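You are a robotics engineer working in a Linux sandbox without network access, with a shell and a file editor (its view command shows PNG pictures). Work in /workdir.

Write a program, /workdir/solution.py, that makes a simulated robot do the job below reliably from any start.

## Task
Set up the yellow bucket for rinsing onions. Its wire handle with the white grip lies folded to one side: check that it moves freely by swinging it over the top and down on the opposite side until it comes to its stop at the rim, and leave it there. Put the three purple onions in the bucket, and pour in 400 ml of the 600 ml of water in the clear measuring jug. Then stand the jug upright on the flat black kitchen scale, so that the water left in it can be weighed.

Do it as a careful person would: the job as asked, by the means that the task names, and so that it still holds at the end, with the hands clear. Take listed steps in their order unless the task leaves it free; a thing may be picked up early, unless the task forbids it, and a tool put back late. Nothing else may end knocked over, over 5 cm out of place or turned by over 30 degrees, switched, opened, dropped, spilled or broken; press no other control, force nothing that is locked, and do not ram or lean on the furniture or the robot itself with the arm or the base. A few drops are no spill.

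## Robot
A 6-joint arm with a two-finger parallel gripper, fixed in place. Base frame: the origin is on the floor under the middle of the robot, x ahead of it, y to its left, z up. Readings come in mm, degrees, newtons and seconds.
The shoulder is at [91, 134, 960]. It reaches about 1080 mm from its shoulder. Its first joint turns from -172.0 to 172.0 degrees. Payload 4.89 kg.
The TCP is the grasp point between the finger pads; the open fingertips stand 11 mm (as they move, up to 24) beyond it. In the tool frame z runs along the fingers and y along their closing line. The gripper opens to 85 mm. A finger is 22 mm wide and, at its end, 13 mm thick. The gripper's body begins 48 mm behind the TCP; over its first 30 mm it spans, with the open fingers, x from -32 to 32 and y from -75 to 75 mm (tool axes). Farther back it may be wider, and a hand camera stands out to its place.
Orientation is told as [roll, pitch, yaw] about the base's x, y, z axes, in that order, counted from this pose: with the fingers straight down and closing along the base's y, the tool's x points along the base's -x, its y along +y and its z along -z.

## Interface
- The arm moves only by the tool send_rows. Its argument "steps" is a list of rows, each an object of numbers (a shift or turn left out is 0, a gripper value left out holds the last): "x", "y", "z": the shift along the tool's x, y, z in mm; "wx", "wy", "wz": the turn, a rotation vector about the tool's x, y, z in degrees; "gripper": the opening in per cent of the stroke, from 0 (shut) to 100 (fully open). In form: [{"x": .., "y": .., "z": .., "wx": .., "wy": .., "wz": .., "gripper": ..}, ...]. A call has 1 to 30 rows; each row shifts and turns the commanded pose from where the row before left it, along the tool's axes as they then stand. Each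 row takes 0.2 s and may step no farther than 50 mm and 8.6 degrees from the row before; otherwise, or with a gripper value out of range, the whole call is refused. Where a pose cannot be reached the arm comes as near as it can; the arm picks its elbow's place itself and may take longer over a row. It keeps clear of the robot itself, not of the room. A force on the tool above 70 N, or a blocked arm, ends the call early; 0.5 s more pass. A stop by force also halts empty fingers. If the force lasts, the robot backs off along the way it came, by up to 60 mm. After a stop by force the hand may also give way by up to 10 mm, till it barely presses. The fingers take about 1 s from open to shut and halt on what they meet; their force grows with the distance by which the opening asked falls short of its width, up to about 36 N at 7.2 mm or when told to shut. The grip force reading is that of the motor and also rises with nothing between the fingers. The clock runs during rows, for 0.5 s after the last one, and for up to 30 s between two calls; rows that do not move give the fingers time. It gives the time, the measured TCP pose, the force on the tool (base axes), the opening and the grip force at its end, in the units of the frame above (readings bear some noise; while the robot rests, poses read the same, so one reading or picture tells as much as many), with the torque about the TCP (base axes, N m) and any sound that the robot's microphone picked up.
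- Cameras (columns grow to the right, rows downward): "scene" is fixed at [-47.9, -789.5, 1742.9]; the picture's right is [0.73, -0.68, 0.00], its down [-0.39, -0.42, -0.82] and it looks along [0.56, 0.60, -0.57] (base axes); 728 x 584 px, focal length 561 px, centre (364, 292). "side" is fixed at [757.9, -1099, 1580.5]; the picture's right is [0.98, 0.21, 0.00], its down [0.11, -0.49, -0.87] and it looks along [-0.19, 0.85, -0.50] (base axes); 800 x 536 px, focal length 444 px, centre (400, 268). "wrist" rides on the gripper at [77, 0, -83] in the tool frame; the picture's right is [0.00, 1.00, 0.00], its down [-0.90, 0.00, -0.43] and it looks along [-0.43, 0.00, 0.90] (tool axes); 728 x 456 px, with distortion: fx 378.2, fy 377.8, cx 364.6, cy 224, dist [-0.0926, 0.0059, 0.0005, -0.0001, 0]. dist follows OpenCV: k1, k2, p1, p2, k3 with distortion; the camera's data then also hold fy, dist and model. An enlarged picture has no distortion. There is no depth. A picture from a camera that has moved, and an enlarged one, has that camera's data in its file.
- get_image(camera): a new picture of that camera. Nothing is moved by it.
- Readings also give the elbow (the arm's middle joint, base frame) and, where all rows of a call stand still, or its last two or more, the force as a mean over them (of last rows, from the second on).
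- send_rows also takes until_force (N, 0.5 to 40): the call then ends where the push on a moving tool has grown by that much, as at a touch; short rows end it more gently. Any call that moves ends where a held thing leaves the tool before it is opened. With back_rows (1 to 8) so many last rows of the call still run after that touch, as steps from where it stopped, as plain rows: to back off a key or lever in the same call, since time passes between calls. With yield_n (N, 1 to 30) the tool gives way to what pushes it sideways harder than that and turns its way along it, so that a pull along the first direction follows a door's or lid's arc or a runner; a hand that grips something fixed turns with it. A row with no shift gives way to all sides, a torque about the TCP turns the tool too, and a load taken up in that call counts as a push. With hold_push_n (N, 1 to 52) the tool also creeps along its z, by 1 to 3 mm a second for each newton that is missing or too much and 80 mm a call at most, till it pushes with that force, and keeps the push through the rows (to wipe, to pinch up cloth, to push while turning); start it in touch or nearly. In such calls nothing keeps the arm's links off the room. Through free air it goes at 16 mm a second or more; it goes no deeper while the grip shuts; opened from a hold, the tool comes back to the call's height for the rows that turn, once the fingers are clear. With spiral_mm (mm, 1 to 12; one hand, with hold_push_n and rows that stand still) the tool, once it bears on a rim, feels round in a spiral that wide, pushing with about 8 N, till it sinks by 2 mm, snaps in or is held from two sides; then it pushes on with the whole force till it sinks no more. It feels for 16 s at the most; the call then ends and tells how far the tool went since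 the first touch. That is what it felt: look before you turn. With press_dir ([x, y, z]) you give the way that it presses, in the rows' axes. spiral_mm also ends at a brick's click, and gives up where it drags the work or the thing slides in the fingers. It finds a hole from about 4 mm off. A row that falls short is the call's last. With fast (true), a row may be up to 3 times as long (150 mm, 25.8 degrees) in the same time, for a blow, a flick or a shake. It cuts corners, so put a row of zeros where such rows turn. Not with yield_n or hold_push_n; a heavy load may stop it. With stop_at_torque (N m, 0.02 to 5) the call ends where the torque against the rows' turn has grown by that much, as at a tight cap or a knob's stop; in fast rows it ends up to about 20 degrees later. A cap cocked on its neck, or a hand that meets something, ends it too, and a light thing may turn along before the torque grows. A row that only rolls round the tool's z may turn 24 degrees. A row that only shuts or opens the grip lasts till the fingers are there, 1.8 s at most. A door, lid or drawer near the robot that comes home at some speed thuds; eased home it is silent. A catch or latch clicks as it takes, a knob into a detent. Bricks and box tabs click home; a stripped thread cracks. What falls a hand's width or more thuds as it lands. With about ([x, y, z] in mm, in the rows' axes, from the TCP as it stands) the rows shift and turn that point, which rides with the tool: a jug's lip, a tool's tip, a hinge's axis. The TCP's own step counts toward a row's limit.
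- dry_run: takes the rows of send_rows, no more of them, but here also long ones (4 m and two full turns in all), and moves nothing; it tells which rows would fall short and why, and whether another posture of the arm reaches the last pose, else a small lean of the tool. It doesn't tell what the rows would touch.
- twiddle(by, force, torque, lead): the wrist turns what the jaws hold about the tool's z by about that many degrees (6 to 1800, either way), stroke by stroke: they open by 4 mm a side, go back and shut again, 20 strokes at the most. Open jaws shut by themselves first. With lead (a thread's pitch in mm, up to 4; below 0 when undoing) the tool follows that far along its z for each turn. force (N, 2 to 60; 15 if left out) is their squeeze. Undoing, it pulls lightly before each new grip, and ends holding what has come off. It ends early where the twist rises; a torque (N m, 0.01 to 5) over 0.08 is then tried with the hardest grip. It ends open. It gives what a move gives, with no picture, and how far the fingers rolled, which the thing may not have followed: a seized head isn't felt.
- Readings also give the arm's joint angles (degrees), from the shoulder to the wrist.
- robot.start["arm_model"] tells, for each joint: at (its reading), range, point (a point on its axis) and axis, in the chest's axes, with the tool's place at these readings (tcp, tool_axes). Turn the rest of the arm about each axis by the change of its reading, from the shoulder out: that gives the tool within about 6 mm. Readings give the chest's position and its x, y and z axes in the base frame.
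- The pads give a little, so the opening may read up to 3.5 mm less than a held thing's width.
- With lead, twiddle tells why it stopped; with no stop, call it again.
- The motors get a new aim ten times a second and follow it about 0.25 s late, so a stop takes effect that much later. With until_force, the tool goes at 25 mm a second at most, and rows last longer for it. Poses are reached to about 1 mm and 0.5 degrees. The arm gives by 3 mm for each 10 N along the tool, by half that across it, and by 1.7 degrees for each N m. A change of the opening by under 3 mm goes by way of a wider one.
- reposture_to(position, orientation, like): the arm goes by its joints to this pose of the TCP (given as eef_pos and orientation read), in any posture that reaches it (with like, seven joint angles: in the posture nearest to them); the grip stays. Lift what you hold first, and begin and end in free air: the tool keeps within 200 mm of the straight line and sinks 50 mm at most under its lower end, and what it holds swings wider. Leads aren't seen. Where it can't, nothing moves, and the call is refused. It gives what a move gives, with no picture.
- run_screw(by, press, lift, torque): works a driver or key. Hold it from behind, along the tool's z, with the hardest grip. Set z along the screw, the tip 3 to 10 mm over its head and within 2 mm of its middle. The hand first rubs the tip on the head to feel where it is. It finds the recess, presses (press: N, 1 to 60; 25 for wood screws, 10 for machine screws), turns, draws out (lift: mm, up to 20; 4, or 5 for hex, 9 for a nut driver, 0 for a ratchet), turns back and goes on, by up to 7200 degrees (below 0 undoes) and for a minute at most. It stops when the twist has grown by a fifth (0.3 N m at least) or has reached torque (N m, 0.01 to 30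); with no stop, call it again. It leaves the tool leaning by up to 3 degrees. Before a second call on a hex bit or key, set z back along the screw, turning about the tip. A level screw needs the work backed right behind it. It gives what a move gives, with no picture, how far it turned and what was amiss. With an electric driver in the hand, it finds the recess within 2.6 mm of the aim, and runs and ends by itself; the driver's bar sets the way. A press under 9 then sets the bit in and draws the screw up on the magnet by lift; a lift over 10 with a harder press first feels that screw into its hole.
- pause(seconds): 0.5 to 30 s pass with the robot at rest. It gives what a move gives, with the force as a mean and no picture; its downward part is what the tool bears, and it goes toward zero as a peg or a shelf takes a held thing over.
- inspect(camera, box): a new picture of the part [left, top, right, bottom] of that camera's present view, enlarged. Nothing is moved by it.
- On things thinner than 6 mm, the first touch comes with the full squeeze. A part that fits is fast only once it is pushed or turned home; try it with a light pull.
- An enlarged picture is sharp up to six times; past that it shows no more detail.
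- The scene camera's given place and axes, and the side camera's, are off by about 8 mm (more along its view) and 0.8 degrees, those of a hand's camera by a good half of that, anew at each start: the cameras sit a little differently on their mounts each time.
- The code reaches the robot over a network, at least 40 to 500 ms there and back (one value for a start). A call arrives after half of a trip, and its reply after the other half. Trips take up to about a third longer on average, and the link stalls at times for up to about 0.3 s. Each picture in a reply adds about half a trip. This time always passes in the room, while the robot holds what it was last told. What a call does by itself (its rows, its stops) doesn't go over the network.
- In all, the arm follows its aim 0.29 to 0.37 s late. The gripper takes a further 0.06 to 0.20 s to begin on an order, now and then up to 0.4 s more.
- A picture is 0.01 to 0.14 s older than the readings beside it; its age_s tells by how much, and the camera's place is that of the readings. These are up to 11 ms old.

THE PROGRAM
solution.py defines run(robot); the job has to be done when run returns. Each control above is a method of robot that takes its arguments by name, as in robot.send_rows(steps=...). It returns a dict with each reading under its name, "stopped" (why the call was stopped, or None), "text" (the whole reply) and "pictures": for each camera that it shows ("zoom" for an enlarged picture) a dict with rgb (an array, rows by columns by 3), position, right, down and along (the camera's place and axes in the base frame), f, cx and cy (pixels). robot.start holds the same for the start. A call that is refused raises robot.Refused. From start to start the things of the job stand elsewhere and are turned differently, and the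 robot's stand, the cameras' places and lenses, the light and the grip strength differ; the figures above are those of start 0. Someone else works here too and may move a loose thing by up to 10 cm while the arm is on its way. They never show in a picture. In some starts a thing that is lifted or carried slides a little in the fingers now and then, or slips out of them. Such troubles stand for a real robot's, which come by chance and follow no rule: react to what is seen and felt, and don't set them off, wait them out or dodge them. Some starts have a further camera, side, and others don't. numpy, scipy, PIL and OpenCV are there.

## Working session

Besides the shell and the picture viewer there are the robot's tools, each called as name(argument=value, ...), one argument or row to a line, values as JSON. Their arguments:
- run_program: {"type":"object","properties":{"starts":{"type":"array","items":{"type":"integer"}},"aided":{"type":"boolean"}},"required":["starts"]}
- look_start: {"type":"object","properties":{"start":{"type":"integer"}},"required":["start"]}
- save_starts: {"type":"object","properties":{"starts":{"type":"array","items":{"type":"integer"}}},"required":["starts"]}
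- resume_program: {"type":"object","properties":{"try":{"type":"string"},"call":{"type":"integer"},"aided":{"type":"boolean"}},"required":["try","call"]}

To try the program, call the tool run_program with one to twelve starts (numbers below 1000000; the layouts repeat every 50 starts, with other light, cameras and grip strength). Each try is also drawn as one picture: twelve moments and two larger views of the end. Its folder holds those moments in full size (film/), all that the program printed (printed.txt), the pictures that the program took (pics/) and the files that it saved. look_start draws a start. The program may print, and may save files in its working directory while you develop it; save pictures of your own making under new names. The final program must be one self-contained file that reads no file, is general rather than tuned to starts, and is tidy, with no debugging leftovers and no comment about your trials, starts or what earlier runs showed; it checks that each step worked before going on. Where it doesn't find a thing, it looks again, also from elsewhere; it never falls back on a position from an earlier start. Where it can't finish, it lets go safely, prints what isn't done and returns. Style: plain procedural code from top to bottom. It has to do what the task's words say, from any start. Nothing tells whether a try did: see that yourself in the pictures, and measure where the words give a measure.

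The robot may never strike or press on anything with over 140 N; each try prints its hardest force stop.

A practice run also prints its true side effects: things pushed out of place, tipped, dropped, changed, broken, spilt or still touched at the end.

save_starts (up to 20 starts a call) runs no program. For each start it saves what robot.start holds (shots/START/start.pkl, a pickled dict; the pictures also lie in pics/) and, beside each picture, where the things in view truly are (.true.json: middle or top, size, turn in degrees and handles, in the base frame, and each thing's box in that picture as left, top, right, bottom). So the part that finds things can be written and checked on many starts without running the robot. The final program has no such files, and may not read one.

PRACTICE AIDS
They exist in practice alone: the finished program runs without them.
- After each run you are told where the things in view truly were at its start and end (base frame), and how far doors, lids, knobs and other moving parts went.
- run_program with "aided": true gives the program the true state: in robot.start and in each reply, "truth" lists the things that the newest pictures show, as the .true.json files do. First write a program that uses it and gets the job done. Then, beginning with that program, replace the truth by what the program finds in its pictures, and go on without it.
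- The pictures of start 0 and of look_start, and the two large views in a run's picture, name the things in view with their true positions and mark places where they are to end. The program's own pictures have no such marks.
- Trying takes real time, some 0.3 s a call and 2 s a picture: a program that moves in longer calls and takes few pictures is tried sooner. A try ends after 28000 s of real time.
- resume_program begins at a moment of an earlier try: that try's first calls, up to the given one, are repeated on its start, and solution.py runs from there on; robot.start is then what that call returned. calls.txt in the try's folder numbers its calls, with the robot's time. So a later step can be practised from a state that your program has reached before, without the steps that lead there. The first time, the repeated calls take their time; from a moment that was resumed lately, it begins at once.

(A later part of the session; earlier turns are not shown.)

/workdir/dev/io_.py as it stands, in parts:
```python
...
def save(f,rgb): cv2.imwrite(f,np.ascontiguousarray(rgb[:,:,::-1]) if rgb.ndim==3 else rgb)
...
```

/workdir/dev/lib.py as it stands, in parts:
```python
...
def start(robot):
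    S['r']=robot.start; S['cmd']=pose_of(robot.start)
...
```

```bash
cd /workdir && cp solution.py dev/final_053.py && sh build.sh && cat dev/logwrap.py && cat dev/slides.py && cat src/10_head.py src/20_arm.py src/90_run.py
```

```text
import pickle, traceback, time as _time, inspect as _inspect
_run = run
_notes = []
_W = [None]
def _fmt(v):
    if isinstance(v, np.ndarray): return str(np.round(v, 1).tolist()) if v.size < 7 else 'arr'
    if isinstance(v, (float, np.floating)): return '%.1f' % v
    if isinstance(v, (list, tuple)): return '[' + ','.join(_fmt(x) for x in v[:6]) + ']'
    if isinstance(v, dict): return 'view' if 'rgb' in v else '{' + ','.join(f'{k}:{_fmt(x)}' for k, x in v.items() if k != 'leans') + '}'
    return 'fn' if callable(v) else str(v)
def _trace(name):
    f = globals()[name]
    def g(*a, **k):
        t = _time.process_time(); r = f(*a, **k); w = _W[0]
        _notes.append(f"{len(w.log)-1:4d} t={w.log[-1][2].get('t', 0):6.1f} {name} -> {_fmt(r)}  ({_time.process_time()-t:.1f}s)")
        if name == 'survey': pickle.dump({k: a[0][k] for k in ('wood', 'mount', 'bench')}, open('cal.pkl', 'wb'))
        return r
    globals()[name] = g
for _n in [n for n, f in list(globals().items()) if _inspect.isfunction(f) and (n.startswith(('see_', 'sight_', 'find_', 'take_', 'count_', 'lay_', 'carry_', 'plan_swing', 'plan_hold', 'plan_pour', 'plan_release', 'measure_')) or n in ('survey', 'calibrate', 'fit_bucket', 'bucket_in_place', 'jug_in_place', 'grip_lies_at', 'best_bearing', 'load', 'set_down', 'onion_in_place', 'lower', 'bring_jug_to_bucket'))]: _trace(_n)
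class _Log:
    def __init__(self, robot): self._r = robot; self.start = robot.start; self.Refused = robot.Refused; self.log = [('start', {}, {k: v for k, v in robot.start.items() if k != 'pictures'})]
    def __getattr__(self, name):
        f = getattr(self._r, name)
        def call(**kw):
            t0 = _time.time()
            try: r = f(**kw)
            finally:
                if _time.time() - t0 > 25: _notes.append(f"{len(self.log):4d} SLOW {name} {kw.get('seconds') or len(kw.get('steps', []))} {_time.time() - t0:.0f}s")
            self.log.append((name, kw, {'wall': _time.time() - t0, **{k: v for k, v in r.items() if k != 'pictures'}}))
            if r.get('stopped'): _notes.append(f"{len(self.log)-1:4d} STOP {r['stopped']} at {r.get('eef_pos')} gap {r.get('gripper_width')}")
            return r
        return call
def run(robot):
    w = _W[0] = _Log(robot)
    try: _run(w)
    finally:
        pickle.dump(w.log, open('log.pkl', 'wb')); open('notes.txt', 'w').write('\n'.join(_notes) + '\n')
import pickle,glob,sys,numpy as np
for d in sorted(glob.glob('/workdir/runs/0[234]*')):
    try: L=pickle.load(open(d+'/log.pkl','rb'))
    except Exception: continue
    seq=[];last=None
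    for k,(n,kw,r) in enumerate(L):
        g=r.get('gripper_width')
        if g is None: continue
        hold=44<g<51 and r.get('gripper_force',0)>15
        if hold:
            if last is None or abs(g-last)>0.15: seq.append(f"{k}@{r['t']:.0f}:{g}")
            last=g
        else:
            if last is not None and g<20: seq.append(f'{k}@{r["t"]:.0f}:OUT')
            if last is not None: seq.append('|')
            last=None
    if len(seq)>2: print(d.split('/')[-1],' '.join(seq))
"""Set up the bucket for rinsing onions: swing its handle over, put the onions in,
pour 400 ml from the jug and stand the jug on the scale.

Lengths are in mm, angles in degrees, forces in newtons, places in the base frame.
A pose is (position, axes), with the tool's x, y and z as the columns of axes.
All that is known about the robot and the bench is kept in one dict, s.
"""
import itertools

import cv2
import numpy as np
from scipy.optimize import least_squares
from scipy.spatial import cKDTree
from scipy.spatial.distance import cdist
from scipy.spatial.transform import Rotation

UP = np.array([0.0, 0.0, 1.0])

# The arm and its hand.
BASE, MAST = np.array([60.0, 0.0, 960.0]), np.array([-70.0, -185.0])
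UPPER_ARM, FOREARM, WRIST_SIDE, WRIST_LINK, HAND = 425.0, 392.0, 134.0, 100.0, 242.1
JOINT_RANGE = np.array([[-165, 165], [-90, 107], [12, 158], [-60, 267], [15, 165], [-171, 171]])
FINGERS_DOWN = np.diag([-1.0, 1.0, -1.0])
OPEN = 85.0
CAMERA_PLACE = np.array([77.0, 0.0, -83.0])

# The part of the bench that the arm can work on.
BENCH_MIDDLE, BENCH_HALF = np.array([730.0, -150.0]), np.array([360.0, 560.0])

# Two rounds of places (x, y, z, facing, lean) from which the hand's camera sees all of it.
ROUNDS = (((480, 120, 1390, 40, 0), (580, -360, 1290, 80, 10), (470, -150, 1390, 0, 0),
           (630, 40, 1330, -90, 0), (690, -170, 1250, -160, -10), (560, -330, 1250, -20, 5)),
          ((540, -480, 1270, -40, 10), (740, -230, 1250, 30, 20), (700, 20, 1290, 0, 15),
           (520, 230, 1390, 0, 0), (480, -100, 1330, -120, -10)))

# The bucket, measured from the middle of its foot.
BUCKET_HEIGHT, BUCKET_FOOT, BUCKET_RIM = 266.0, 100.0, 138.0
BUCKET_OUTLINE = np.array([(3, 103), (60, 109), (120, 116), (180, 123), (248, 138), (264, 138)], float)
SPOUT_JUT, SPOUT_SPREAD = 8.0, 14.0
HINGE_HEIGHT, GRIP_PLACE, GRIP_RADIUS = 246.0, np.array([146.0, 239.0]), 9.0

# The way of the fingertip that carries the handle's wire: its angle from upright, its distance
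# from the middle of the hinge, the fingers' opening, and the lean that they should have.
SWING = np.array([(52, 160, 85, 36), (76, 157, 85, 44), (104, 157, 85, 44), (104, 137, 85, 44),
                  (90, 134, 85, 44), (76, 136, 85, 44), (56, 137, 85, 44), (36, 137, 56, 38),
                  (20, 135, 30, 30), (4, 127, 18, 16), (-12, 127, 18, 0), (-38, 127, 18, -18),
                  (-56, 133, 56, -31), (-76, 141, 85, -44), (-89, 141, 85, -44), (-91, 158, 85, -44),
                  (-76, 160, 85, -44), (-52, 162, 85, -36)], float)
BESIDE, UNDER, LIFTED, OVER, DOWN, CLEAR = 2, 3, 6, 11, 14, 17

# The jug, measured from the middle of its foot.
JUG_HEIGHT, JUG_FOOT, JUG_RIM, JUG_LIP = 146.0, 52.0, 60.0, 71.0
JUG_RING, JUG_RING_HEIGHT, JUG_WATER, JUG_WATER_HEIGHT = 40.0, 23.0, 53.0, 79.0
JUG_REST, JUG_REST_HEIGHT, JUG_BAR, JUG_TAPER = 51.0, 30.0, 95.0, 2.3

# The fingers span the jug's handle, from its back to the inside of the rim, well above the water.
# The span narrows towards the top, so the fingers' gap tells how far the jug has slid down.
HOLD_OUT, HOLD_HEIGHT, HOLD_WIDTH, SLIDE_PER_GAP = 79.5, 116.0, 49.0, 15.0

# The scale; its pan lies off its middle, away from the display.
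SCALE_HALF, SCALE_HEIGHT, PAN_OFFSET, DISPLAY_OFFSET = np.array([108.0, 84.0]), 19.0, 19.0, 85.0

ONIONS, ONION_RADIUS = 3, 30.0
POUR_ML = 400.0
ENTRY_TILT, FIRST_TILT, LAST_TILT, ML_PER_DEGREE = 36, 56, 78, 27.0
ML_PER_NEWTON = 1000.0 / 9.81


class Unfinished(Exception):
    """The job cannot be carried on; the message says why."""


# ---------------------------------------------------------------- geometry of the arm

def unit(v):
    return np.asarray(v, float) / np.linalg.norm(v)


def heading(angle):
    return np.array([np.cos(np.radians(angle)), np.sin(np.radians(angle)), 0.0])


def bearing(v):
    return float(np.degrees(np.arctan2(v[1], v[0])))


def wrapped(angle):
    return (angle + 180.0) % 360.0 - 180.0


def flat_distance(a, b):
    return float(np.hypot(a[0] - b[0], a[1] - b[1]))


def about_x(angle):
    c, n = np.cos(np.radians(angle)), np.sin(np.radians(angle))
    return np.array([[1, 0, 0], [0, c, -n], [0, n, c]])


def about_y(angle):
    c, n = np.cos(np.radians(angle)), np.sin(np.radians(angle))
    return np.array([[c, 0, n], [0, 1, 0], [-n, 0, c]])


def about_z(angle):
    c, n = np.cos(np.radians(angle)), np.sin(np.radians(angle))
    return np.array([[c, -n, 0], [n, c, 0], [0, 0, 1]])


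def turn_between(axes, other):
    """The rotation vector, in degrees and in the first axes, that leads to the other."""
    return np.degrees(Rotation.from_matrix(axes.T @ other).as_rotvec())


def hand_axes(facing, lean=0.0):
    """Fingers down, leaning towards the bearing `facing`, the way that the camera looks."""
    return about_z(facing) @ about_y(-lean) @ FINGERS_DOWN


def forward(q):
    """The tool's pose and the corners of the arm at the joint angles q."""
    turn = about_z(q[0])
    side = turn[:, 1]
    shoulder = BASE + 138.0 * side
    elbow = shoulder + UPPER_ARM * (turn @ about_y(q[1]))[:, 2]
    inner_elbow = elbow - 131.0 * side
    wrist = inner_elbow + FOREARM * (turn @ about_y(q[1] + q[2]))[:, 2]
    outer_wrist = wrist + 127.0 * side
    link = turn @ about_y(q[1] + q[2] - q[3])
    root = outer_wrist + WRIST_LINK * link[:, 0]
    axes = link @ about_x(90.0 - q[4]) @ about_z(-q[5]) @ FINGERS_DOWN
    corners = np.array([shoulder, elbow, inner_elbow, wrist, outer_wrist, root])
    return root + HAND * axes[:, 2], axes, corners


def inverse(position, axes):
    """The joint angles for a pose, elbow up, or None where it is not well within reach."""
    root = position - HAND * axes[:, 2] - BASE
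    away = np.hypot(root[0], root[1])
    if away < 2 * WRIST_SIDE:
        return None
    first = bearing(root) - np.degrees(np.arcsin(WRIST_SIDE / away))
    hand = about_z(-first) @ axes @ FINGERS_DOWN
    pitch = np.degrees(np.arctan2(hand[0, 2], hand[2, 2]))
    sway = -np.degrees(np.arcsin(np.clip(hand[1, 2], -1, 1)))
    roll = -bearing((about_y(pitch) @ about_x(sway)).T @ hand[:, 0])
    x, _, z = about_z(-first) @ root - WRIST_LINK * about_y(pitch)[:, 0]
    cosine = (x * x + z * z - UPPER_ARM ** 2 - FOREARM ** 2) / (2 * UPPER_ARM * FOREARM)
    if abs(cosine) > 1:
        return None
    bend = np.arccos(cosine)
    lift = np.arctan2(x, z) - np.arctan2(FOREARM * np.sin(bend), UPPER_ARM + FOREARM * cosine)
    lift, bend = np.degrees([lift, bend])
    q = np.array([first, lift, bend, lift + bend - pitch, 90.0 - sway, roll])
    return q if np.all((q > JOINT_RANGE[:, 0]) & (q < JOINT_RANGE[:, 1])) and clears_own_body(q) else None


def joint_path(poses):
    """The joint angles along poses, or None if the arm cannot run through them in one go."""
    path = []
    for pose in poses:
        q = inverse(pose[0], pose[1])
        if q is None or (path and abs(q[5] - path[-1][5]) > 120):
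            return None
        path.append(q)


# ---------------------------------------------------------------- room around the arm

def hand_balls(opening, pads):
    """Balls (x, y, z, radius) in the tool frame that stand for the hand and its camera."""
    balls = [(0, 0, z, 40) for z in (-200, -160, -125, -88)]
    balls += [(82, 0, -96, 23), (55, 0, -114, 12), (-43, 0, -86, 17), (-43, 0, -110, 17)]
    for side in (-1, 1):
        pad = opening / 2 + 7
        balls += [(x, side * pad, z, 8) for x in (-5, 5) for z in (8, -4, -16) if pads]
        balls += [(0, side * (pad + 8), -40, 20), (0, side * (pad / 2 + 32), -62, 20),
                  (0, side * 56, -85, 20)]
    return np.array(balls, float)


def clears_own_body(q):
    """Whether the hand keeps off the forearm and the elbow off the mast; both take an arm folded far back."""
    if 60 < q[3] < 200 and q[1] > -8:
        return True
    (position, axes, corners), hand = forward(q), hand_balls(OPEN, True)
    gaps = cdist(position + hand[:, :3] @ axes.T, np.linspace(corners[2], corners[3], 25)) - hand[:, 3:]
    return gaps.min() > 54 and cdist(np.linspace(corners[1], corners[2], 5)[:, :2], [MAST]).min() > 115


def body_balls(q, opening, pads):
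    """Middles and radii of the balls that stand for the whole arm at the joint angles q."""
    position, axes, corners = forward(q)
    corners = np.vstack([corners, corners[1] + 48 * heading(q[0] + 90)])
    links = ((0, 1, 7, 62), (6, 2, 5, 66), (2, 3, 8, 50), (3, 4, 4, 48), (4, 5, 4, 48))
    middles = [np.linspace(corners[a], corners[b], count) for a, b, count, _ in links]
    radii = [np.full(count, radius) for _, _, count, radius in links]
    hand = hand_balls(opening, pads)
    return np.vstack(middles + [position + hand[:, :3] @ axes.T]), np.concatenate(radii + [hand[:, 3]])


def gap_to_bucket(points, bucket):
    """How far points are from the bucket's wall, its rim and the folded handle."""
    local = points - bucket['foot']
    section = np.stack([np.hypot(local[:, 0], local[:, 1]), local[:, 2]], 1)
    foot, top = np.array([BUCKET_FOOT - 3, 0]), np.array([BUCKET_RIM - 8, BUCKET_HEIGHT - 3])
    along = np.clip((section - foot) @ (top - foot) / np.sum((top - foot) ** 2), 0, 1)
    wall = np.linalg.norm(section - foot - along[:, None] * (top - foot), axis=1) - 3
    rim = np.linalg.norm(section - [BUCKET_RIM, BUCKET_HEIGHT - 16], axis=1) - 16
    return np.minimum(wall, rim)


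def gap_to_post(points, foot, radius, height):
    """How far points are from an upright cylinder."""
    local = points - foot
    out, above = np.hypot(local[:, 0], local[:, 1]) - radius, local[:, 2] - height
    return np.hypot(np.maximum(out, 0), np.maximum(above, 0)) + np.minimum(np.maximum(out, above), 0)


def clearance(s, q, opening=OPEN, ignore=None, pads=True):
    """The least gap between the arm, with what it holds, and the things on the bench."""
    middles, radii = body_balls(q, opening, pads)
    if s['held'] is not None:
        position, axes, _ = forward(q)
        middles = np.vstack([middles, position + s['held'][:, :3] @ axes.T])
        radii = np.concatenate([radii, s['held'][:, 3]])
    gaps = [np.full(len(radii), 200.0)]
    if s['bucket']:
        gaps.append(gap_to_bucket(middles, s['bucket']))
    if s['jug'] and s['jug'] is not ignore:
        foot, facing = s['jug']['foot'], s['jug']['facing']
        if facing is None:
            gaps.append(gap_to_post(middles, foot, JUG_BAR + 8, JUG_HEIGHT))
        else:
            for out, radius in ((0, JUG_RIM), (JUG_BAR - 14, 24), (20 - JUG_LIP, 20)):
                gaps.append(gap_to_post(middles, foot + out * heading(facing), radius, JUG_HEIGHT))
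    for onion in s['onions']:
        if onion is not ignore:
            gaps.append(np.linalg.norm(middles - onion, axis=1) - ONION_RADIUS - 4)
    if s['clutter'] is not None:
        gaps.append(s['clutter'].query(middles, distance_upper_bound=200)[0])
    return float(np.min(np.array(gaps) - radii))


# ---------------------------------------------------------------- moving

def measured_pose(s):
    reading = s['reading']
    turn = Rotation.from_euler('xyz', reading['orientation'], degrees=True).as_matrix()
    return np.array(reading['eef_pos'], float), turn @ FINGERS_DOWN


def measured_joints(s):
    return np.delete(np.array(s['reading']['joint angles'], float), 2)


def finger_gap(s):
    return s['reading']['gripper_width']


def follow(s, poses, **options):
    """Run through poses, one row each; a third entry is the opening. False if cut short."""
    position, axes = measured_pose(s)
    for first in range(0, len(poses), 30):
        rows = []
        for pose in poses[first:first + 30]:
            step = np.concatenate([axes.T @ (pose[0] - position), turn_between(axes, pose[1])])
            rows.append(dict(zip(('x', 'y', 'z', 'wx', 'wy', 'wz'), step.tolist())))
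            if len(pose) > 2:
                rows[-1]['gripper'] = float(np.clip(100.0 * pose[2] / OPEN, 0, 100))
            position, axes = pose[:2]
        s['reading'] = s['robot'].send_rows(steps=rows, **options)
        if s['reading']['stopped'] or np.linalg.norm(measured_pose(s)[0] - position) > 12:
            return False
    return True


def paced(pose_at, step, turn):
    """Rows along pose_at(0..1) that set off and end softly, each within step and turn."""
    shares = np.linspace(0, 1, 41)
    poses = [pose_at(share) for share in shares]
    lengths = [max(np.linalg.norm(b[0] - a[0]) / step, np.linalg.norm(turn_between(a[1], b[1])) / turn, 1e-6)
               for a, b in zip(poses, poses[1:])]
    done = np.concatenate([[0], np.cumsum(lengths)])
    for count in itertools.count(1):
        speeds = np.minimum(1, np.minimum(np.arange(1, count + 1), np.arange(count, 0, -1)) / 3)
        if speeds.sum() >= done[-1]:
            marks = np.cumsum(speeds) / speeds.sum() * done[-1]
            return [pose_at(share) for share in np.interp(marks, done, shares)]


def straight(start, end):
    """The straight way between two poses, as a function of the share that is covered."""
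    turn = np.radians(turn_between(start[1], end[1]))
    return lambda share: (start[0] + share * (end[0] - start[0]),
                          start[1] @ Rotation.from_rotvec(share * turn).as_matrix())


def move(s, position, axes=None, step=30.0, turn=6.0, **options):
    """Go straight to a pose. False if cut short."""
    start = measured_pose(s)
    end = (position, start[1] if axes is None else axes)
    return follow(s, paced(straight(start, end), step, turn), **options)


def set_fingers(s, opening):
    follow(s, [(*measured_pose(s), opening)])


def rest(s, seconds):
    """Stand still and give the mean force on the tool."""
    s['reading'] = s['robot'].pause(seconds=seconds)
    return np.array(s['reading']['mean force'])


def raised(s, q, height):
    """Joint angles with the fingers down at a height over the bench, above q or nearer in."""
    position = forward(q)[0]
    out = heading(bearing(position - BASE))
    for pull in range(0, 400, 20):
        place = np.array([position[0], position[1], s['bench'] + height]) - pull * out
        above = inverse(place, hand_axes(q[0]))
        if above is not None:
            return np.append(above[:5], q[5])
    return q


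def travel(s, position, axes, step=44.0, turn=7.5):
    """Go to a pose by the joints, over the top of what is in the way. False if cut short."""
    start, end = measured_joints(s), inverse(position, axes)
    if end is None:
        raise Unfinished('a place that the hand has to go to is out of reach')
    routes = [[start, end]]
    for height in (250, 340, 420):
        first, last = raised(s, start, height), raised(s, end, height)
        routes += [[start, last, end], [start, first, end], [start, first, last, end]]
    wanted = min(30.0, clearance(s, start) - 2, clearance(s, end) - 2)
    lowest = min(measured_pose(s)[0][2], position[2]) - 10
    best, best_gap = routes[0], -np.inf
    for route in routes:
        samples = np.vstack([np.linspace(a, b, 4 + int(np.abs(b - a) @ [1, 1, 0.7, 0.4, 0.4, 0.2]))
                             for a, b in zip(route, route[1:])])
        if min(forward(q)[0][2] for q in samples) < lowest:
            continue
        gap = min(clearance(s, q) for q in samples)
        if gap > best_gap:
            best, best_gap = route, gap
        if gap >= wanted:
            break
    poses = []
    for a, b in zip(best, best[1:]):
        poses += paced(lambda share: forward(a + share * (b - a))[:2], step, turn)
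    return follow(s, poses[:-1] + [(position, axes)])


def rise(s, height=360.0):
    """Lift the hand, as straight as the arm's reach allows, to a height over the bench."""
    position, axes = measured_pose(s)
    inwards = -heading(bearing(position - BASE))
    for lift in np.arange(s['bench'] + height - position[2], 0, -20):
        for pull in (0.0, 0.15, 0.3):
            goal = position + lift * (UP + pull * inwards)
            if inverse(goal, axes) is not None:
                return move(s, goal, step=20)
    return True


# ---------------------------------------------------------------- the job

def let_go(s):
    """Put what the hand holds back where it was taken, and lift the open hand clear."""
    rest(s, 0.5)
    if s['held'] is not None and finger_gap(s) > 20:
        position, axes = s['taken_at']
        rise(s)
        if not (travel(s, position + 60 * UP, axes, step=25, turn=4) and lower(s, position)) and finger_gap(s) > 20:
            raise Unfinished('what it holds would fall')
    set_fingers(s, OPEN)
    rise(s)


def run(robot):
    s = {'robot': robot, 'reading': robot.start, 'mount': np.zeros(6), 'bench': BASE[2] - 60,
         'bucket': None, 'jug': None, 'onions': [], 'clutter': None, 'held': None}
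    undone = ['swing the handle over', 'put the onions in the bucket', 'pour the water', 'stand the jug on the scale']
    try:
        survey(s)
        swing_handle(s)
        undone.pop(0)
        load_onions(s)
        undone.pop(0)
        take_jug(s)
        poured = pour(s)
        undone.pop(0)
        stand_jug_on_scale(s)
        print(f'The job is done; {poured:.0f} ml were poured.')
    except (Unfinished, robot.Refused) as trouble:
        print(f"Not done: {', '.join(undone)}. Why: {trouble}.")
        try:
            let_go(s)
        except (Unfinished, robot.Refused) as trouble:
            print(f'The hand could not let go. Why: {trouble}.')
```

run_program(
  starts=[523],
)

```text
start 523: the program ran to its end; ended at 563 s after 210 calls; force stops 0; side effects: none; picture: runs/054_start523/film.png
truly, at the start (base frame, mm): bucket handle middle [682.0, 390.0, 1138.0], turned to -93.0 degrees (shut 93.0, open -93.0); red onion middle [608.0, -123.0, 932.0], turned 155.0 degrees; bucket middle [627.0, 269.0, 1032.0], turned -24.0 degrees; red onion middle [644.0, -4.0, 931.0], turned 153.0 degrees; red onion middle [842.0, -123.0, 926.0], turned 4.0 degrees; measuring jug middle [633.0, -272.0, 972.0], turned -157.0 degrees; kitchen scale pan top [662.0, -500.0, 918.0], turned -90.0 degrees
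truly, at the end (base frame, mm): bucket handle middle [575.0, 141.0, 1138.0], turned to 93.0 degrees (shut 93.0, open -93.0); red onion middle [642.0, 257.0, 936.0], turned -160.0 degrees; bucket middle [629.0, 262.0, 1032.0], turned -24.0 degrees; red onion middle [694.0, 300.0, 928.0], turned 9.0 degrees; red onion middle [611.0, 336.0, 930.0], turned 9.0 degrees; measuring jug middle [649.0, -487.0, 990.0], turned 149.0 degrees; kitchen scale pan top [662.0, -500.0, 918.0], turned -90.0 degrees; kitchen scale middle [644.0, -500.0, 909.0], turned -90.0 degrees; large sizing ring middle [860.0, -564.0, 949.0], turned 0.0 degrees; small sizing ring middle [705.0, -659.0, 936.0], turned 0.0 degrees; kitchen scale tare button middle [558.0, -555.0, 919.0], slid to -0.0 (shut 0.0, open 2.0); marker pen middle [874.0, -400.0, 909.0], turned -82.0 degrees; lid middle [1024.0, -470.0, 996.0], turned -90.0 degrees; onion middle [866.0, -724.0, 941.0], turned 0.0 degrees; onion middle [932.0, -680.0, 944.0], turned 0.0 degrees; sample box middle [1024.0, -470.0, 949.0], turned -90.0 degrees
truly, parts that move: bucket handle turns from 93 (shut) to -93 (open) degrees: -93 at the start, -93 to 93 on the way, 93 at the end; kitchen scale tare button slides from 0 (shut) to 2 (open) mm: -0 at the start, -0 to -0 on the way, -0 at the end; spray bottle trigger turns from 0 (shut) to 20 (open) degrees: -0 at the start, -0 to -0 on the way, -0 at the end; left packing bench drawer slides from 0 (shut) to 415 (open) mm: 0 at the start, 0 to 0 on the way, 0 at the end; right packing bench drawer slides from 0 (shut) to 415 (open) mm: 0 at the start, 0 to 0 on the way, 0 at the end
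The job is done; 392 ml were poured.
```

```bash
cd /workdir && cat runs/054_start523/notes.txt | tail -60; python3 dev/slides.py | tail -30; sed -i 's/0\[234\]\*/0[2-9]*/' dev/slides.py; python3 dev/slides.py | tail -12
```

```text
  93 t= 217.1 lay_onion_in_bucket -> True  (1.7s)
  96 t=   0.0 fit_bucket -> [628.9, 263.9, 897.9]  (0.0s)
  96 t=   0.0 see_bucket -> [[628.9, 263.6, 897.9],66.2]  (0.3s)
  96 t=   0.0 see_onions_in_bucket -> [[643.2, 259.1, 931.9],[613.0, 334.0, 931.9],[690.1, 295.1, 931.9]]  (0.0s)
  96 t=   0.0 count_onions_in_bucket -> 3  (0.4s)
  99 t=   0.0 see_jug -> [646.0, -266.0, 897.9]  (0.6s)
 102 t=   0.0 see_jug -> [646.0, -266.0, 897.9]  (0.6s)
 105 t=   0.0 see_jug -> [646.0, -266.0, 897.9]  (0.7s)
 105 t=   0.0 best_bearing -> -157.1  (0.0s)
 105 t=   0.0 find_jug -> True  (2.3s)
 105 t=   0.0 plan_pour -> {aim:[638.7, 265.4, 897.9],pull:[-145.2, -67.3, -0.0],spout:-170,hold:{lean:0,roll:90,hover:120,height:116.0}}  (2.8s)
 105 t=   0.0 plan_hold -> {lean:0,roll:90,hover:120,height:116.0}  (2.8s)
 108 t=   0.0 see_jug -> [646.5, -265.5, 897.9]  (0.0s)
 108 t=   0.0 jug_in_place -> True  (0.1s)
 111 t=   0.0 see_jug -> [646.5, -267.0, 897.9]  (0.0s)
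 111 t=   0.0 jug_in_place -> True  (0.1s)
 115 t= 261.9 load -> 767.6  (0.0s)
 116 STOP stopped in row 8: the held thing left the tool; the commanded pose is now the measured one at [572.5, -296.7, 1122.2] gap 0.0
 122 t=   0.0 see_jug -> [635.5, -269.0, 897.9]  (0.9s)
 125 t=   0.0 see_jug -> [634.0, -269.0, 897.9]  (0.8s)
 128 t=   0.0 see_jug -> [634.0, -267.5, 897.9]  (0.7s)
 128 t=   0.0 best_bearing -> -159.1  (0.0s)
 128 t=   0.0 find_jug -> True  (2.8s)
 128 t=   0.0 plan_pour -> {aim:[638.7, 265.4, 897.9],pull:[-145.2, -67.3, -0.0],spout:-170,hold:{lean:0,roll:90,hover:120,height:116.0}}  (2.9s)
 128 t=   0.0 plan_hold -> {lean:0,roll:90,hover:120,height:116.0}  (2.9s)
 131 t=   0.0 see_jug -> [634.5, -268.5, 897.9]  (0.0s)
 131 t=   0.0 jug_in_place -> True  (0.1s)
 134 t=   0.0 see_jug -> [634.5, -268.5, 897.9]  (0.0s)
 134 t=   0.0 jug_in_place -> True  (0.1s)
 138 t= 308.2 load -> 755.4  (0.0s)
 139 t= 311.1 take_jug -> None  (11.4s)
 139 t= 311.1 plan_pour -> {aim:[638.7, 265.4, 897.9],pull:[-145.2, -67.3, -0.0],spout:-170,hold:{lean:0,roll:90,hover:120,height:116.0,gap:49.1}}  (2.2s)
 141 t= 328.2 carry_jug -> None  (1.2s)
 143 t=   0.0 fit_bucket -> [628.5, 263.7, 897.9]  (0.0s)
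 143 t=   0.0 see_bucket -> [[628.5, 263.7, 897.9],None]  (0.4s)
 143 t=   0.0 sight_past_jug -> [[628.5, 263.7, 897.9],None]  (1.7s)
 147 STOP stopped in row 12: the force on the tool changed by as much as was asked; the commanded pose now lies on the row's line, as far along as the tool got at [559.1, -295.7, 1028.3] gap 47.6
 148 t= 352.8 lower -> True  (0.0s)
 153 t= 363.1 load -> 761.5  (0.0s)
 156 t= 378.7 carry_jug -> None  (2.2s)
 156 t= 378.7 plan_pour -> {aim:[638.3, 265.4, 897.9],pull:[-181.4, -84.2, -0.0],spout:-170,hold:{lean:0,roll:90,hover:120,height:131.0,gap:48.9}}  (2.7s)
 157 t= 383.9 carry_jug -> None  (0.0s)
 159 t=   0.0 fit_bucket -> [629.2, 263.1, 897.9]  (0.0s)
 159 t=   0.0 see_bucket -> [[629.2, 263.1, 897.9],None]  (0.4s)
 159 t=   0.0 sight_past_jug -> [[629.2, 263.1, 897.9],None]  (0.5s)
 160 t= 386.5 carry_jug -> None  (0.0s)
 160 t= 386.5 bring_jug_to_bucket -> {aim:[638.3, 265.4, 897.9],pull:[-181.4, -84.2, -0.0],spout:-170,hold:{lean:0,roll:90,hover:120,height:131.0,gap:48.9}}  (9.4s)
 161 t= 407.1 load -> 763.5  (0.0s)
 168 SLOW send_rows 7 25s
 170 t= 435.7 load -> 571.9  (0.0s)
 178 t= 469.1 load -> 419.0  (0.0s)
 186 t= 501.7 load -> 371.0  (0.0s)
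 192 STOP stopped in row 14: the force on the tool changed by as much as was asked; the commanded pose now lies on the row's line, as far along as the tool got at [559.4, -295.7, 1018.1] gap 47.2
 193 t= 530.0 lower -> True  (0.0s)
 198 t= 540.1 load -> 360.9  (0.0s)
 200 t= 547.2 carry_jug -> None  (1.0s)
 202 t=   0.0 see_scale_in_place -> True  (0.0s)
 204 STOP stopped in row 12: the force on the tool changed by as much as was asked; the commanded pose now lies on the row's line, as far along as the tool got at [602.0, -445.2, 1028.4] gap 47.5
 205 t= 555.8 lower -> True  (0.0s)
 210 t=   0.0 see_jug_on_pan -> True  (0.0s)
037_start246 112@313:49.0 117@335:49.2 118@336:48.9 133@398:49.2 |
038_start300 117@271:49.3 121@290:48.5 165@462:48.2 |
038_start301 120@293:48.9 123@301:49.1 124@312:48.7 140@372:49.2 |
038_start304 112@298:48.7 121@348:49.1 126@364:48.9 157@496:48.1 |
038_start306 112@322:49.2 121@375:48.4 124@383:49.3 |
038_start307 111@260:48.7 114@267:OUT | 133@305:48.5 177@481:47.9 179@493:47.2 |
038_start310 147@332:48.8 192@518:48.1 |
038_start311 118@290:48.6 119@292:49.4 128@346:48.8 134@358:49.1 137@372:48.7 139@376:49.4 |
040_start325 112@282:48.8 116@302:49.3 146@427:48.8 |
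040_start328 120@300:48.9 123@308:OUT | 143@351:48.9 146@359:49.3 148@377:48.7 188@548:48.0 |
040_start329 112@284:48.9 123@341:47.7 158@486:47.3 |
040_start330 119@273:49.0 131@328:49.2 |
040_start337 112@271:49.0 153@435:48.1 |
040_start348 121@284:49.2 131@336:48.7 132@339:49.2 |
041_start334 114@290:48.8 124@344:48.3 151@450:47.4 |
041_start340 114@274:48.8 115@276:49.1 125@328:48.8 |
041_start342 115@330:48.9 123@360:49.4 124@381:48.8 131@402:49.2 132@404:48.8 135@418:48.4 160@538:47.9 161@542:47.5 |
041_start343 115@301:48.7 119@322:49.1 |
041_start345 116@304:48.9 126@355:48.8 129@362:49.2 |
041_start347 115@291:48.7 119@314:48.3 129@354:47.0 |
041_start368 114@315:48.9 158@517:48.2 |
043_start19 184@427:48.9 188@449:48.1 239@642:47.7 243@659:46.6 248@680:45.8 252@685:OUT |
043_start3 186@447:48.8 221@575:47.8 227@616:47.1 |
044_start10 115@305:48.4 116@308:47.8 119@319:48.6 120@323:47.9 | 124@331:48.6 |
044_start19 115@292:48.1 | 124@320:48.9 125@323:48.5 165@487:47.8 |
044_start27 116@311:48.5 | 125@339:49.2 138@395:48.8 143@406:49.3 |
044_start3 115@298:48.4 139@389:47.2 142@414:46.5 167@518:46.0 169@522:46.3 171@526:46.0 185@597:OUT |
044_start36 115@318:48.3 160@516:48.0 | 166@532:49.3 |
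044_start44 117@318:48.0 | 167@529:48.7 |
046_start444 180@417:48.9 237@654:48.7 |
044_start36 115@318:48.3 160@516:48.0 | 166@532:49.3 |
044_start44 117@318:48.0 | 167@529:48.7 |
046_start444 180@417:48.9 237@654:48.7 |
052_start455 114@279:48.6 115@281:49.0 124@336:48.6 |
052_start462 133@357:49.3 134@360:49.1 175@534:48.8 |
052_start467 114@268:48.7 150@418:48.4 |
052_start474 124@311:48.7 128@332:49.2 134@364:48.8 140@377:49.6 143@390:48.3 144@393:49.2 |
052_start486 114@290:48.8 118@310:48.4 146@411:48.1 156@448:47.5 |
052_start494 115@277:49.2 116@279:48.9 |
052_start497 125@316:48.7 137@374:48.3 140@380:47.8 |
052_start499 124@290:48.7 127@299:49.3 |
054_start523 113@257:49.0 116@264:OUT | 136@303:49.1 141@328:47.6 | 151@358:48.9 156@379:47.9 173@442:48.5 179@471:48.1 181@474:48.4 187@505:47.1 190@523:46.7 192@529:47.2 193@530:46.7 | 196@535:47.5 |
```

```bash
cd /workdir && ls runs/053_start523 runs/053_start523/film; ls runs/053_start523/pics; sed -n 95,153p runs/053_start523/calls.txt; cat runs/053_start523/pics/149_wrist.json
```

```text
runs/053_start523:
calls.txt
film
film.png
pics
printed.txt
solution.py

runs/053_start523/film:
00_0s.png
01_21s.png
02_54s.png
03_84s.png
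04_99s.png
05_120s.png
06_150s.png
07_182s.png
08_216s.png
09_285s.png
10_343s.png
11_422s.png
000_scene.json
000_scene.png
000_side.json
000_side.png
000_wrist.json
000_wrist.png
003_wrist.json
003_wrist.png
007_wrist.json
007_wrist.png
011_wrist.json
011_wrist.png
014_wrist.json
014_wrist.png
018_wrist.json
018_wrist.png
022_wrist.json
022_wrist.png
026_wrist.json
026_wrist.png
030_wrist.json
030_wrist.png
035_wrist.json
035_wrist.png
044_wrist.json
044_wrist.png
054_wrist.json
054_wrist.png
058_wrist.json
058_wrist.png
062_wrist.json
062_wrist.png
065_wrist.json
065_wrist.png
072_wrist.json
072_wrist.png
080_wrist.json
080_wrist.png
083_wrist.json
083_wrist.png
087_wrist.json
087_wrist.png
093_wrist.json
093_wrist.png
101_wrist.json
101_wrist.png
104_wrist.json
104_wrist.png
108_wrist.json
108_wrist.png
114_wrist.json
114_wrist.png
121_wrist.json
121_wrist.png
125_wrist.json
125_wrist.png
128_wrist.json
128_wrist.png
131_wrist.json
131_wrist.png
135_wrist.json
135_wrist.png
138_wrist.json
138_wrist.png
149_wrist.json
149_wrist.png
95 222.6 s pause
96 222.8 s get_image
97 229.3 s send_rows
98 230.3 s pause
99 230.4 s get_image
100 234.3 s send_rows
101 235.4 s pause
102 235.4 s get_image
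103 240.1 s send_rows
104 241.1 s pause
105 241.2 s get_image
106 250.4 s send_rows
107 251.4 s pause
108 251.5 s get_image
109 254.5 s send_rows
110 255.6 s pause
111 255.6 s get_image
112 259.0 s send_rows
113 261.2 s send_rows
114 263.3 s send_rows
115 265.9 s pause
116 268.8 s send_rows
117 278.5 s send_rows
118 284.9 s send_rows
119 285.9 s pause
120 286.0 s get_image
121 288.3 s send_rows
122 308.8 s pause
123 315.8 s send_rows
124 318.2 s send_rows
125 320.5 s send_rows
126 322.0 s pause
127 323.6 s pause
128 325.2 s pause
129 327.3 s send_rows
130 328.9 s pause
131 337.4 s pause
132 340.6 s send_rows
133 343.4 s send_rows
134 345.0 s pause
135 346.5 s pause
136 348.1 s pause
137 350.3 s send_rows
138 351.8 s pause
139 372.4 s pause
140 374.7 s send_rows
141 376.1 s send_rows
142 377.7 s pause
143 379.3 s pause
144 380.8 s pause
145 382.9 s send_rows
146 384.5 s pause
147 405.1 s pause
148 407.2 s send_rows
149 410.9 s send_rows
150 419.5 s send_rows
151 420.5 s pause
152 422.4 s send_rows
{"position": [633.3, 301.8, 1386.9], "right": [0.9846, 0.171, -0.0366], "down": [0.1697, -0.8849, 0.4336], "along": [0.0417, -0.4331, -0.9004], "f": 378.2, "cx": 364.6, "cy": 224.0, "fy": 377.8, "dist": [-0.0926, 0.0059, 0.0005, -0.0001, 0], "model": "radial", "age_s": 0.113}
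```

```bash
cd /workdir && python3 -c "
from PIL import Image, ImageDraw
ns=['114','121','125','128','131','135','138','149']
W=Image.new('RGB',(3*600,3*376))
for i,n in enumerate(ns):
    im=Image.open(f'runs/053_start523/pics/{n}_wrist.png').convert('RGB').resize((600,376)); ImageDraw.Draw(im).text((5,5),n,fill=(255,0,0)); W.paste(im,((i%3)*600,(i//3)*376))
W.save('m.png')"; cat dev/showlog.py; cat dev/mkexp2.py
```

```text
import sys,pickle,numpy as np
sys.path.insert(0,'/workdir/dev')
import sol
from sol import Rotation
np.set_printoptions(precision=0,suppress=True,linewidth=200)
def show(d,a,b,text=False):
    L=pickle.load(open(f'/workdir/runs/{d}/log.pkl','rb'))
    pose=sol.measured_pose({'reading':L[0][2]})
    for k,(n,kw,r) in enumerate(L):
        if n=='send_rows':
            p,R=pose
            for st in kw['steps']:
                p=p+R@[st['x'],st['y'],st['z']]; R=R@Rotation.from_rotvec(np.radians([st['wx'],st['wy'],st['wz']])).as_matrix()
            m=sol.measured_pose({'reading':r}); q=sol.inverse(p,R)
            pose=m if r['stopped'] or np.linalg.norm(m[0]-p)>12 else (p,R)
            if a<=k<=b:
                print(k,len(kw['steps']),'t',r['t'],'cmd',p,'err',m[0]-p,'%.1f'%np.linalg.norm(sol.turn_between(R,m[1])),'q',sol.measured_joints({'reading':r}),'plan',q,'F',np.array(r['wrist_force']),'w',r['gripper_width'],r['stopped'])
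                if text or r['stopped']: print('   ',r['text'][:400].replace('\n',' | '))
        elif a<=k<=b: print(k,n)
if __name__=='__main__': show(sys.argv[1],int(sys.argv[2]),int(sys.argv[3]),len(sys.argv)>4)
"""usage: mkexp2.py RUN_START fn nth body.py : solution.py for a resume, with S, ARGS as at that call"""
import sys,glob,pickle; sys.path.insert(0,'/workdir/dev'); import replay,os
c=f'/tmp/st_{sys.argv[1]}_{sys.argv[2]}_{sys.argv[3]}.pkl'
if not os.path.exists(c): pickle.dump(replay.state(sys.argv[1],sys.argv[2],int(sys.argv[3])),open(c,'wb'))
s,a=pickle.load(open(c,'rb')); s['reading']=None; s['clutter']=None
src=''.join(open(f).read() for f in sorted(glob.glob('/workdir/src/*.py')))
st=f'\nimport pickle\nS,ARGS=pickle.loads({pickle.dumps((s,a))!r})\n'
open('/workdir/solution.py','w').write(src+st+open(sys.argv[4]).read()+open('/workdir/dev/logwrap.py').read()); print(s['bucket'],a)
```

View /workdir/m.png

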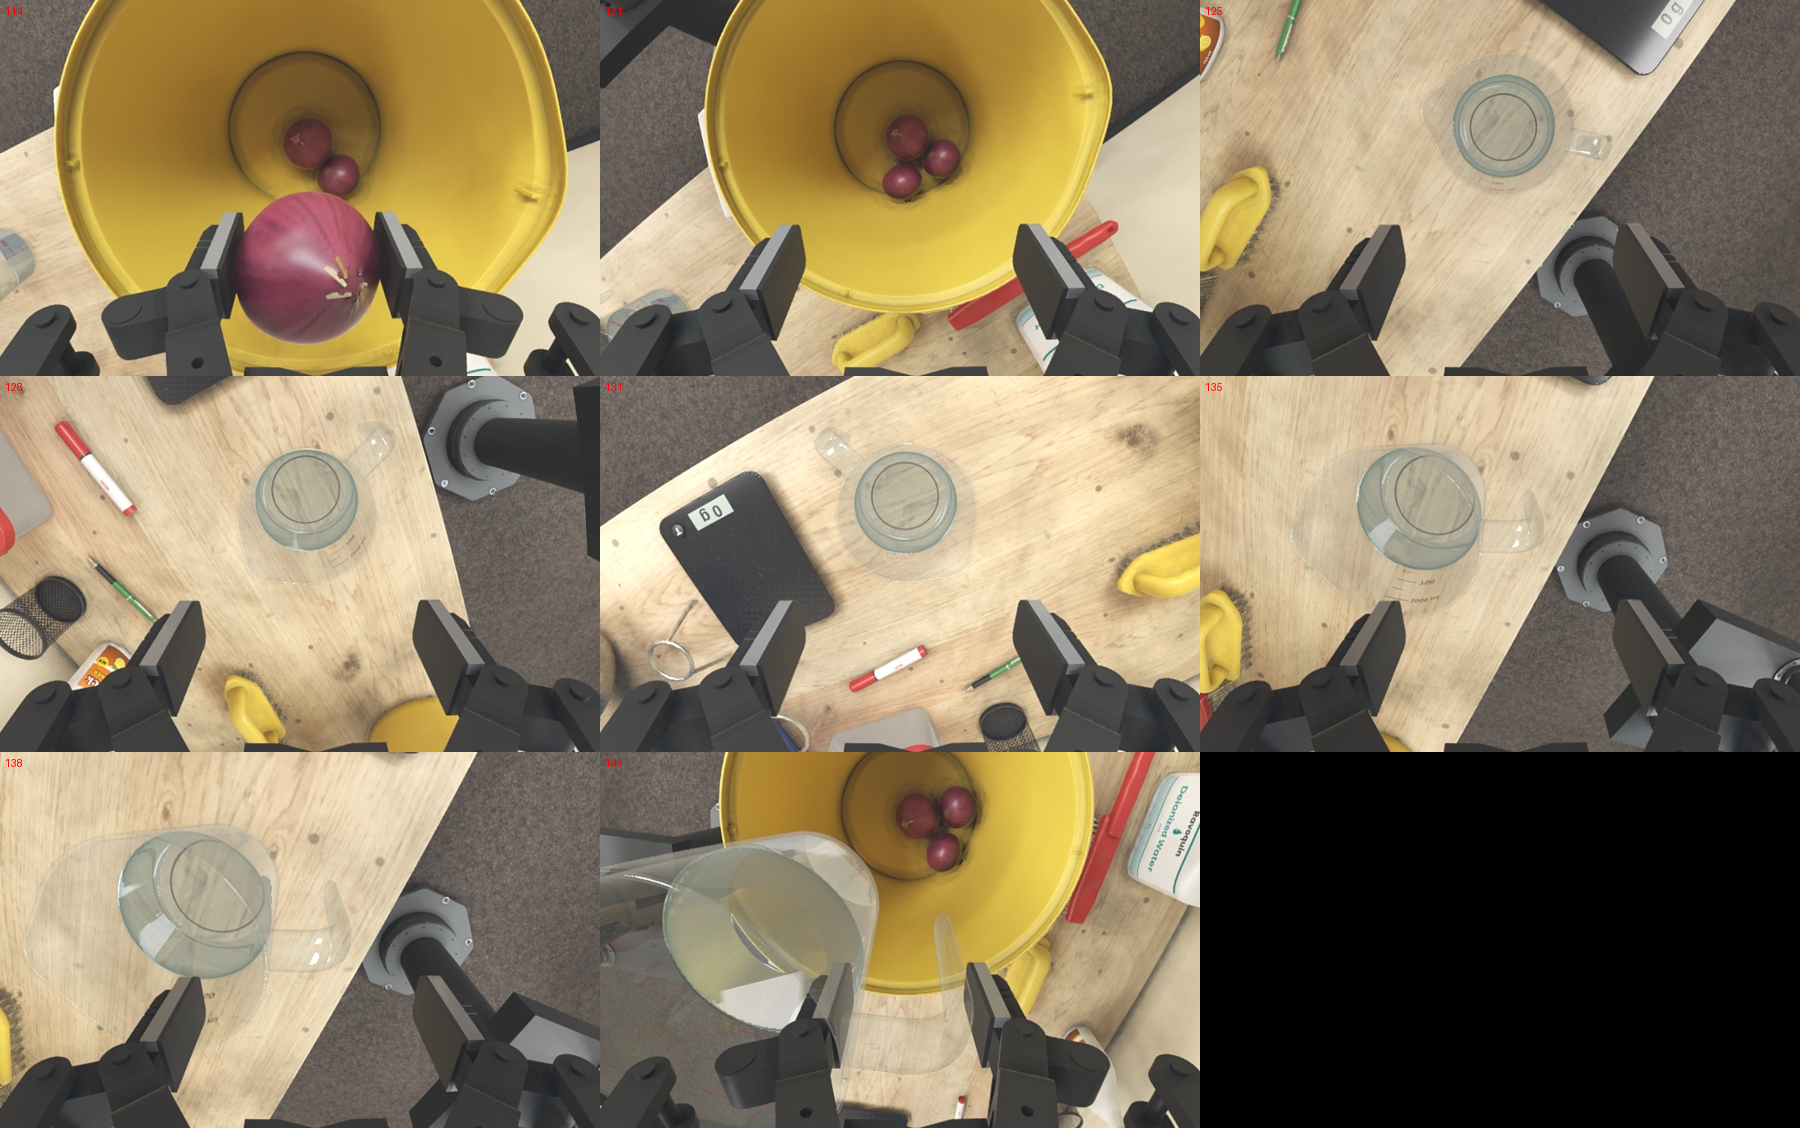

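```bash
cd /workdir && cat > solution.py <<'E'
def run(robot):
    print({k: v for k, v in robot.start.items() if k not in ('pictures', 'arm_model', 'text')})
    robot.get_image(camera='wrist')
    robot.get_image(camera='side')
    r = robot.pause(seconds=1)
    print(r['text'])
E
```

```text
(no output)
```

resume_program(
  try="053_start523",
  call=149,
)

```text
start 523: the program ran to its end; ended at 410 s after 3 calls; force stops 0; side effects: jug is still touched; picture: runs/055_start523/film.png
truly, at the start (base frame, mm): bucket handle middle [682.0, 390.0, 1138.0], turned to -93.0 degrees (shut 93.0, open -93.0); red onion middle [608.0, -123.0, 932.0], turned 155.0 degrees; bucket middle [627.0, 269.0, 1032.0], turned -24.0 degrees; red onion middle [644.0, -4.0, 931.0], turned 153.0 degrees; red onion middle [842.0, -123.0, 926.0], turned 4.0 degrees; measuring jug middle [633.0, -272.0, 972.0], turned -157.0 degrees; kitchen scale pan top [662.0, -500.0, 918.0], turned -90.0 degrees
truly, at the end (base frame, mm): bucket handle middle [576.0, 145.0, 1138.0], turned to 93.0 degrees (shut 93.0, open -93.0); red onion middle [642.0, 267.0, 936.0], turned -153.0 degrees; bucket middle [631.0, 266.0, 1032.0], turned -24.0 degrees; red onion middle [707.0, 250.0, 928.0], turned -60.0 degrees; red onion middle [629.0, 189.0, 930.0], turned -143.0 degrees; measuring jug middle [581.0, 211.0, 1260.0], turned 0.0 degrees; kitchen scale pan top [662.0, -500.0, 918.0], turned -90.0 degrees; lid middle [1044.0, 320.0, 1160.0], turned -90.0 degrees
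truly, parts that move: bucket handle turns from 93 (shut) to -93 (open) degrees: -93 at the start, -93 to 93 on the way, 93 at the end; kitchen scale tare button slides from 0 (shut) to 2 (open) mm: -0 at the start, -0 to -0 on the way, -0 at the end; spray bottle trigger turns from 0 (shut) to 20 (open) degrees: -0 at the start, -0 to -0 on the way, -0 at the end; left packing bench drawer slides from 0 (shut) to 415 (open) mm: 0 at the start, 0 to 0 on the way, 0 at the end; right packing bench drawer slides from 0 (shut) to 415 (open) mm: 0 at the start, 0 to 0 on the way, 0 at the end
{'stopped': None, 't': 408.3, 'eef_pos': [641.8, 225.0, 1318.1], 'orientation': [-2.0, -0.1, -79.9], 'wrist_force': [0.8, 0.1, -2.8], 'wrist_torque': [0.07, -0.26, -0.01], 'gripper_width': 46.9, 'gripper_force': 42.7, 'joint angles': [8.8, 27.8, 0.0, 26.7, 52.6, 90.1, 88.7], 'elbow': [255.8, 34.8, 1336.6], "joints allow a turn about the tool's z of": [80.0, -260.0], 'chest position': [0.2, -0.0, 960.2], 'chest axes': [[1.0, 0.0, -0.0001], [0.0, 1.0, 0.0], [0.0001, 0.0, 1.0]]}
t: 410.1
eef_pos: [642.0, 225.0, 1318.0]
orientation: [-1.9, -0.1, -79.9]
wrist_force: [-0.1, -0.1, -3.7]
mean force: [0.08, 0.05, -3.45]
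wrist_torque: [0.07, -0.26, 0.02]
gripper_width: 46.9
gripper_force: 42.5
joint angles: [8.8, 27.8, 0.0, 26.7, 52.6, 90.1, 88.7]
elbow: [255.8, 34.8, 1336.6]
chest position: [0.2, -0.0, 960.2]
chest axes: [[1.0, 0.0, -0.0001], [0.0, 1.0, 0.0], [0.0001, 0.0, 1.0]]
```

```bash
cd /workdir && cp dev/final_053.py solution.py && ls runs/055_start523/pics | tail; python3 -c "
from PIL import Image
import glob
a=Image.open('runs/053_start523/pics/149_wrist.png').convert('RGB')
b=Image.open(sorted(glob.glob('runs/055_start523/pics/*wrist.png'))[-1]).convert('RGB')
c=Image.open(sorted(glob.glob('runs/055_start523/pics/*side.png'))[-1]).convert('RGB')
W=Image.new('RGB',(1456,456+600)); W.paste(a,(0,0)); W.paste(b,(728,0)); W.paste(c.crop((250,60,550,260)).resize((900,600),Image.LANCZOS),(0,456)); W.save('m.png')"
```

```text
185_wrist.json
185_wrist.png
186_side.json
186_side.png
```

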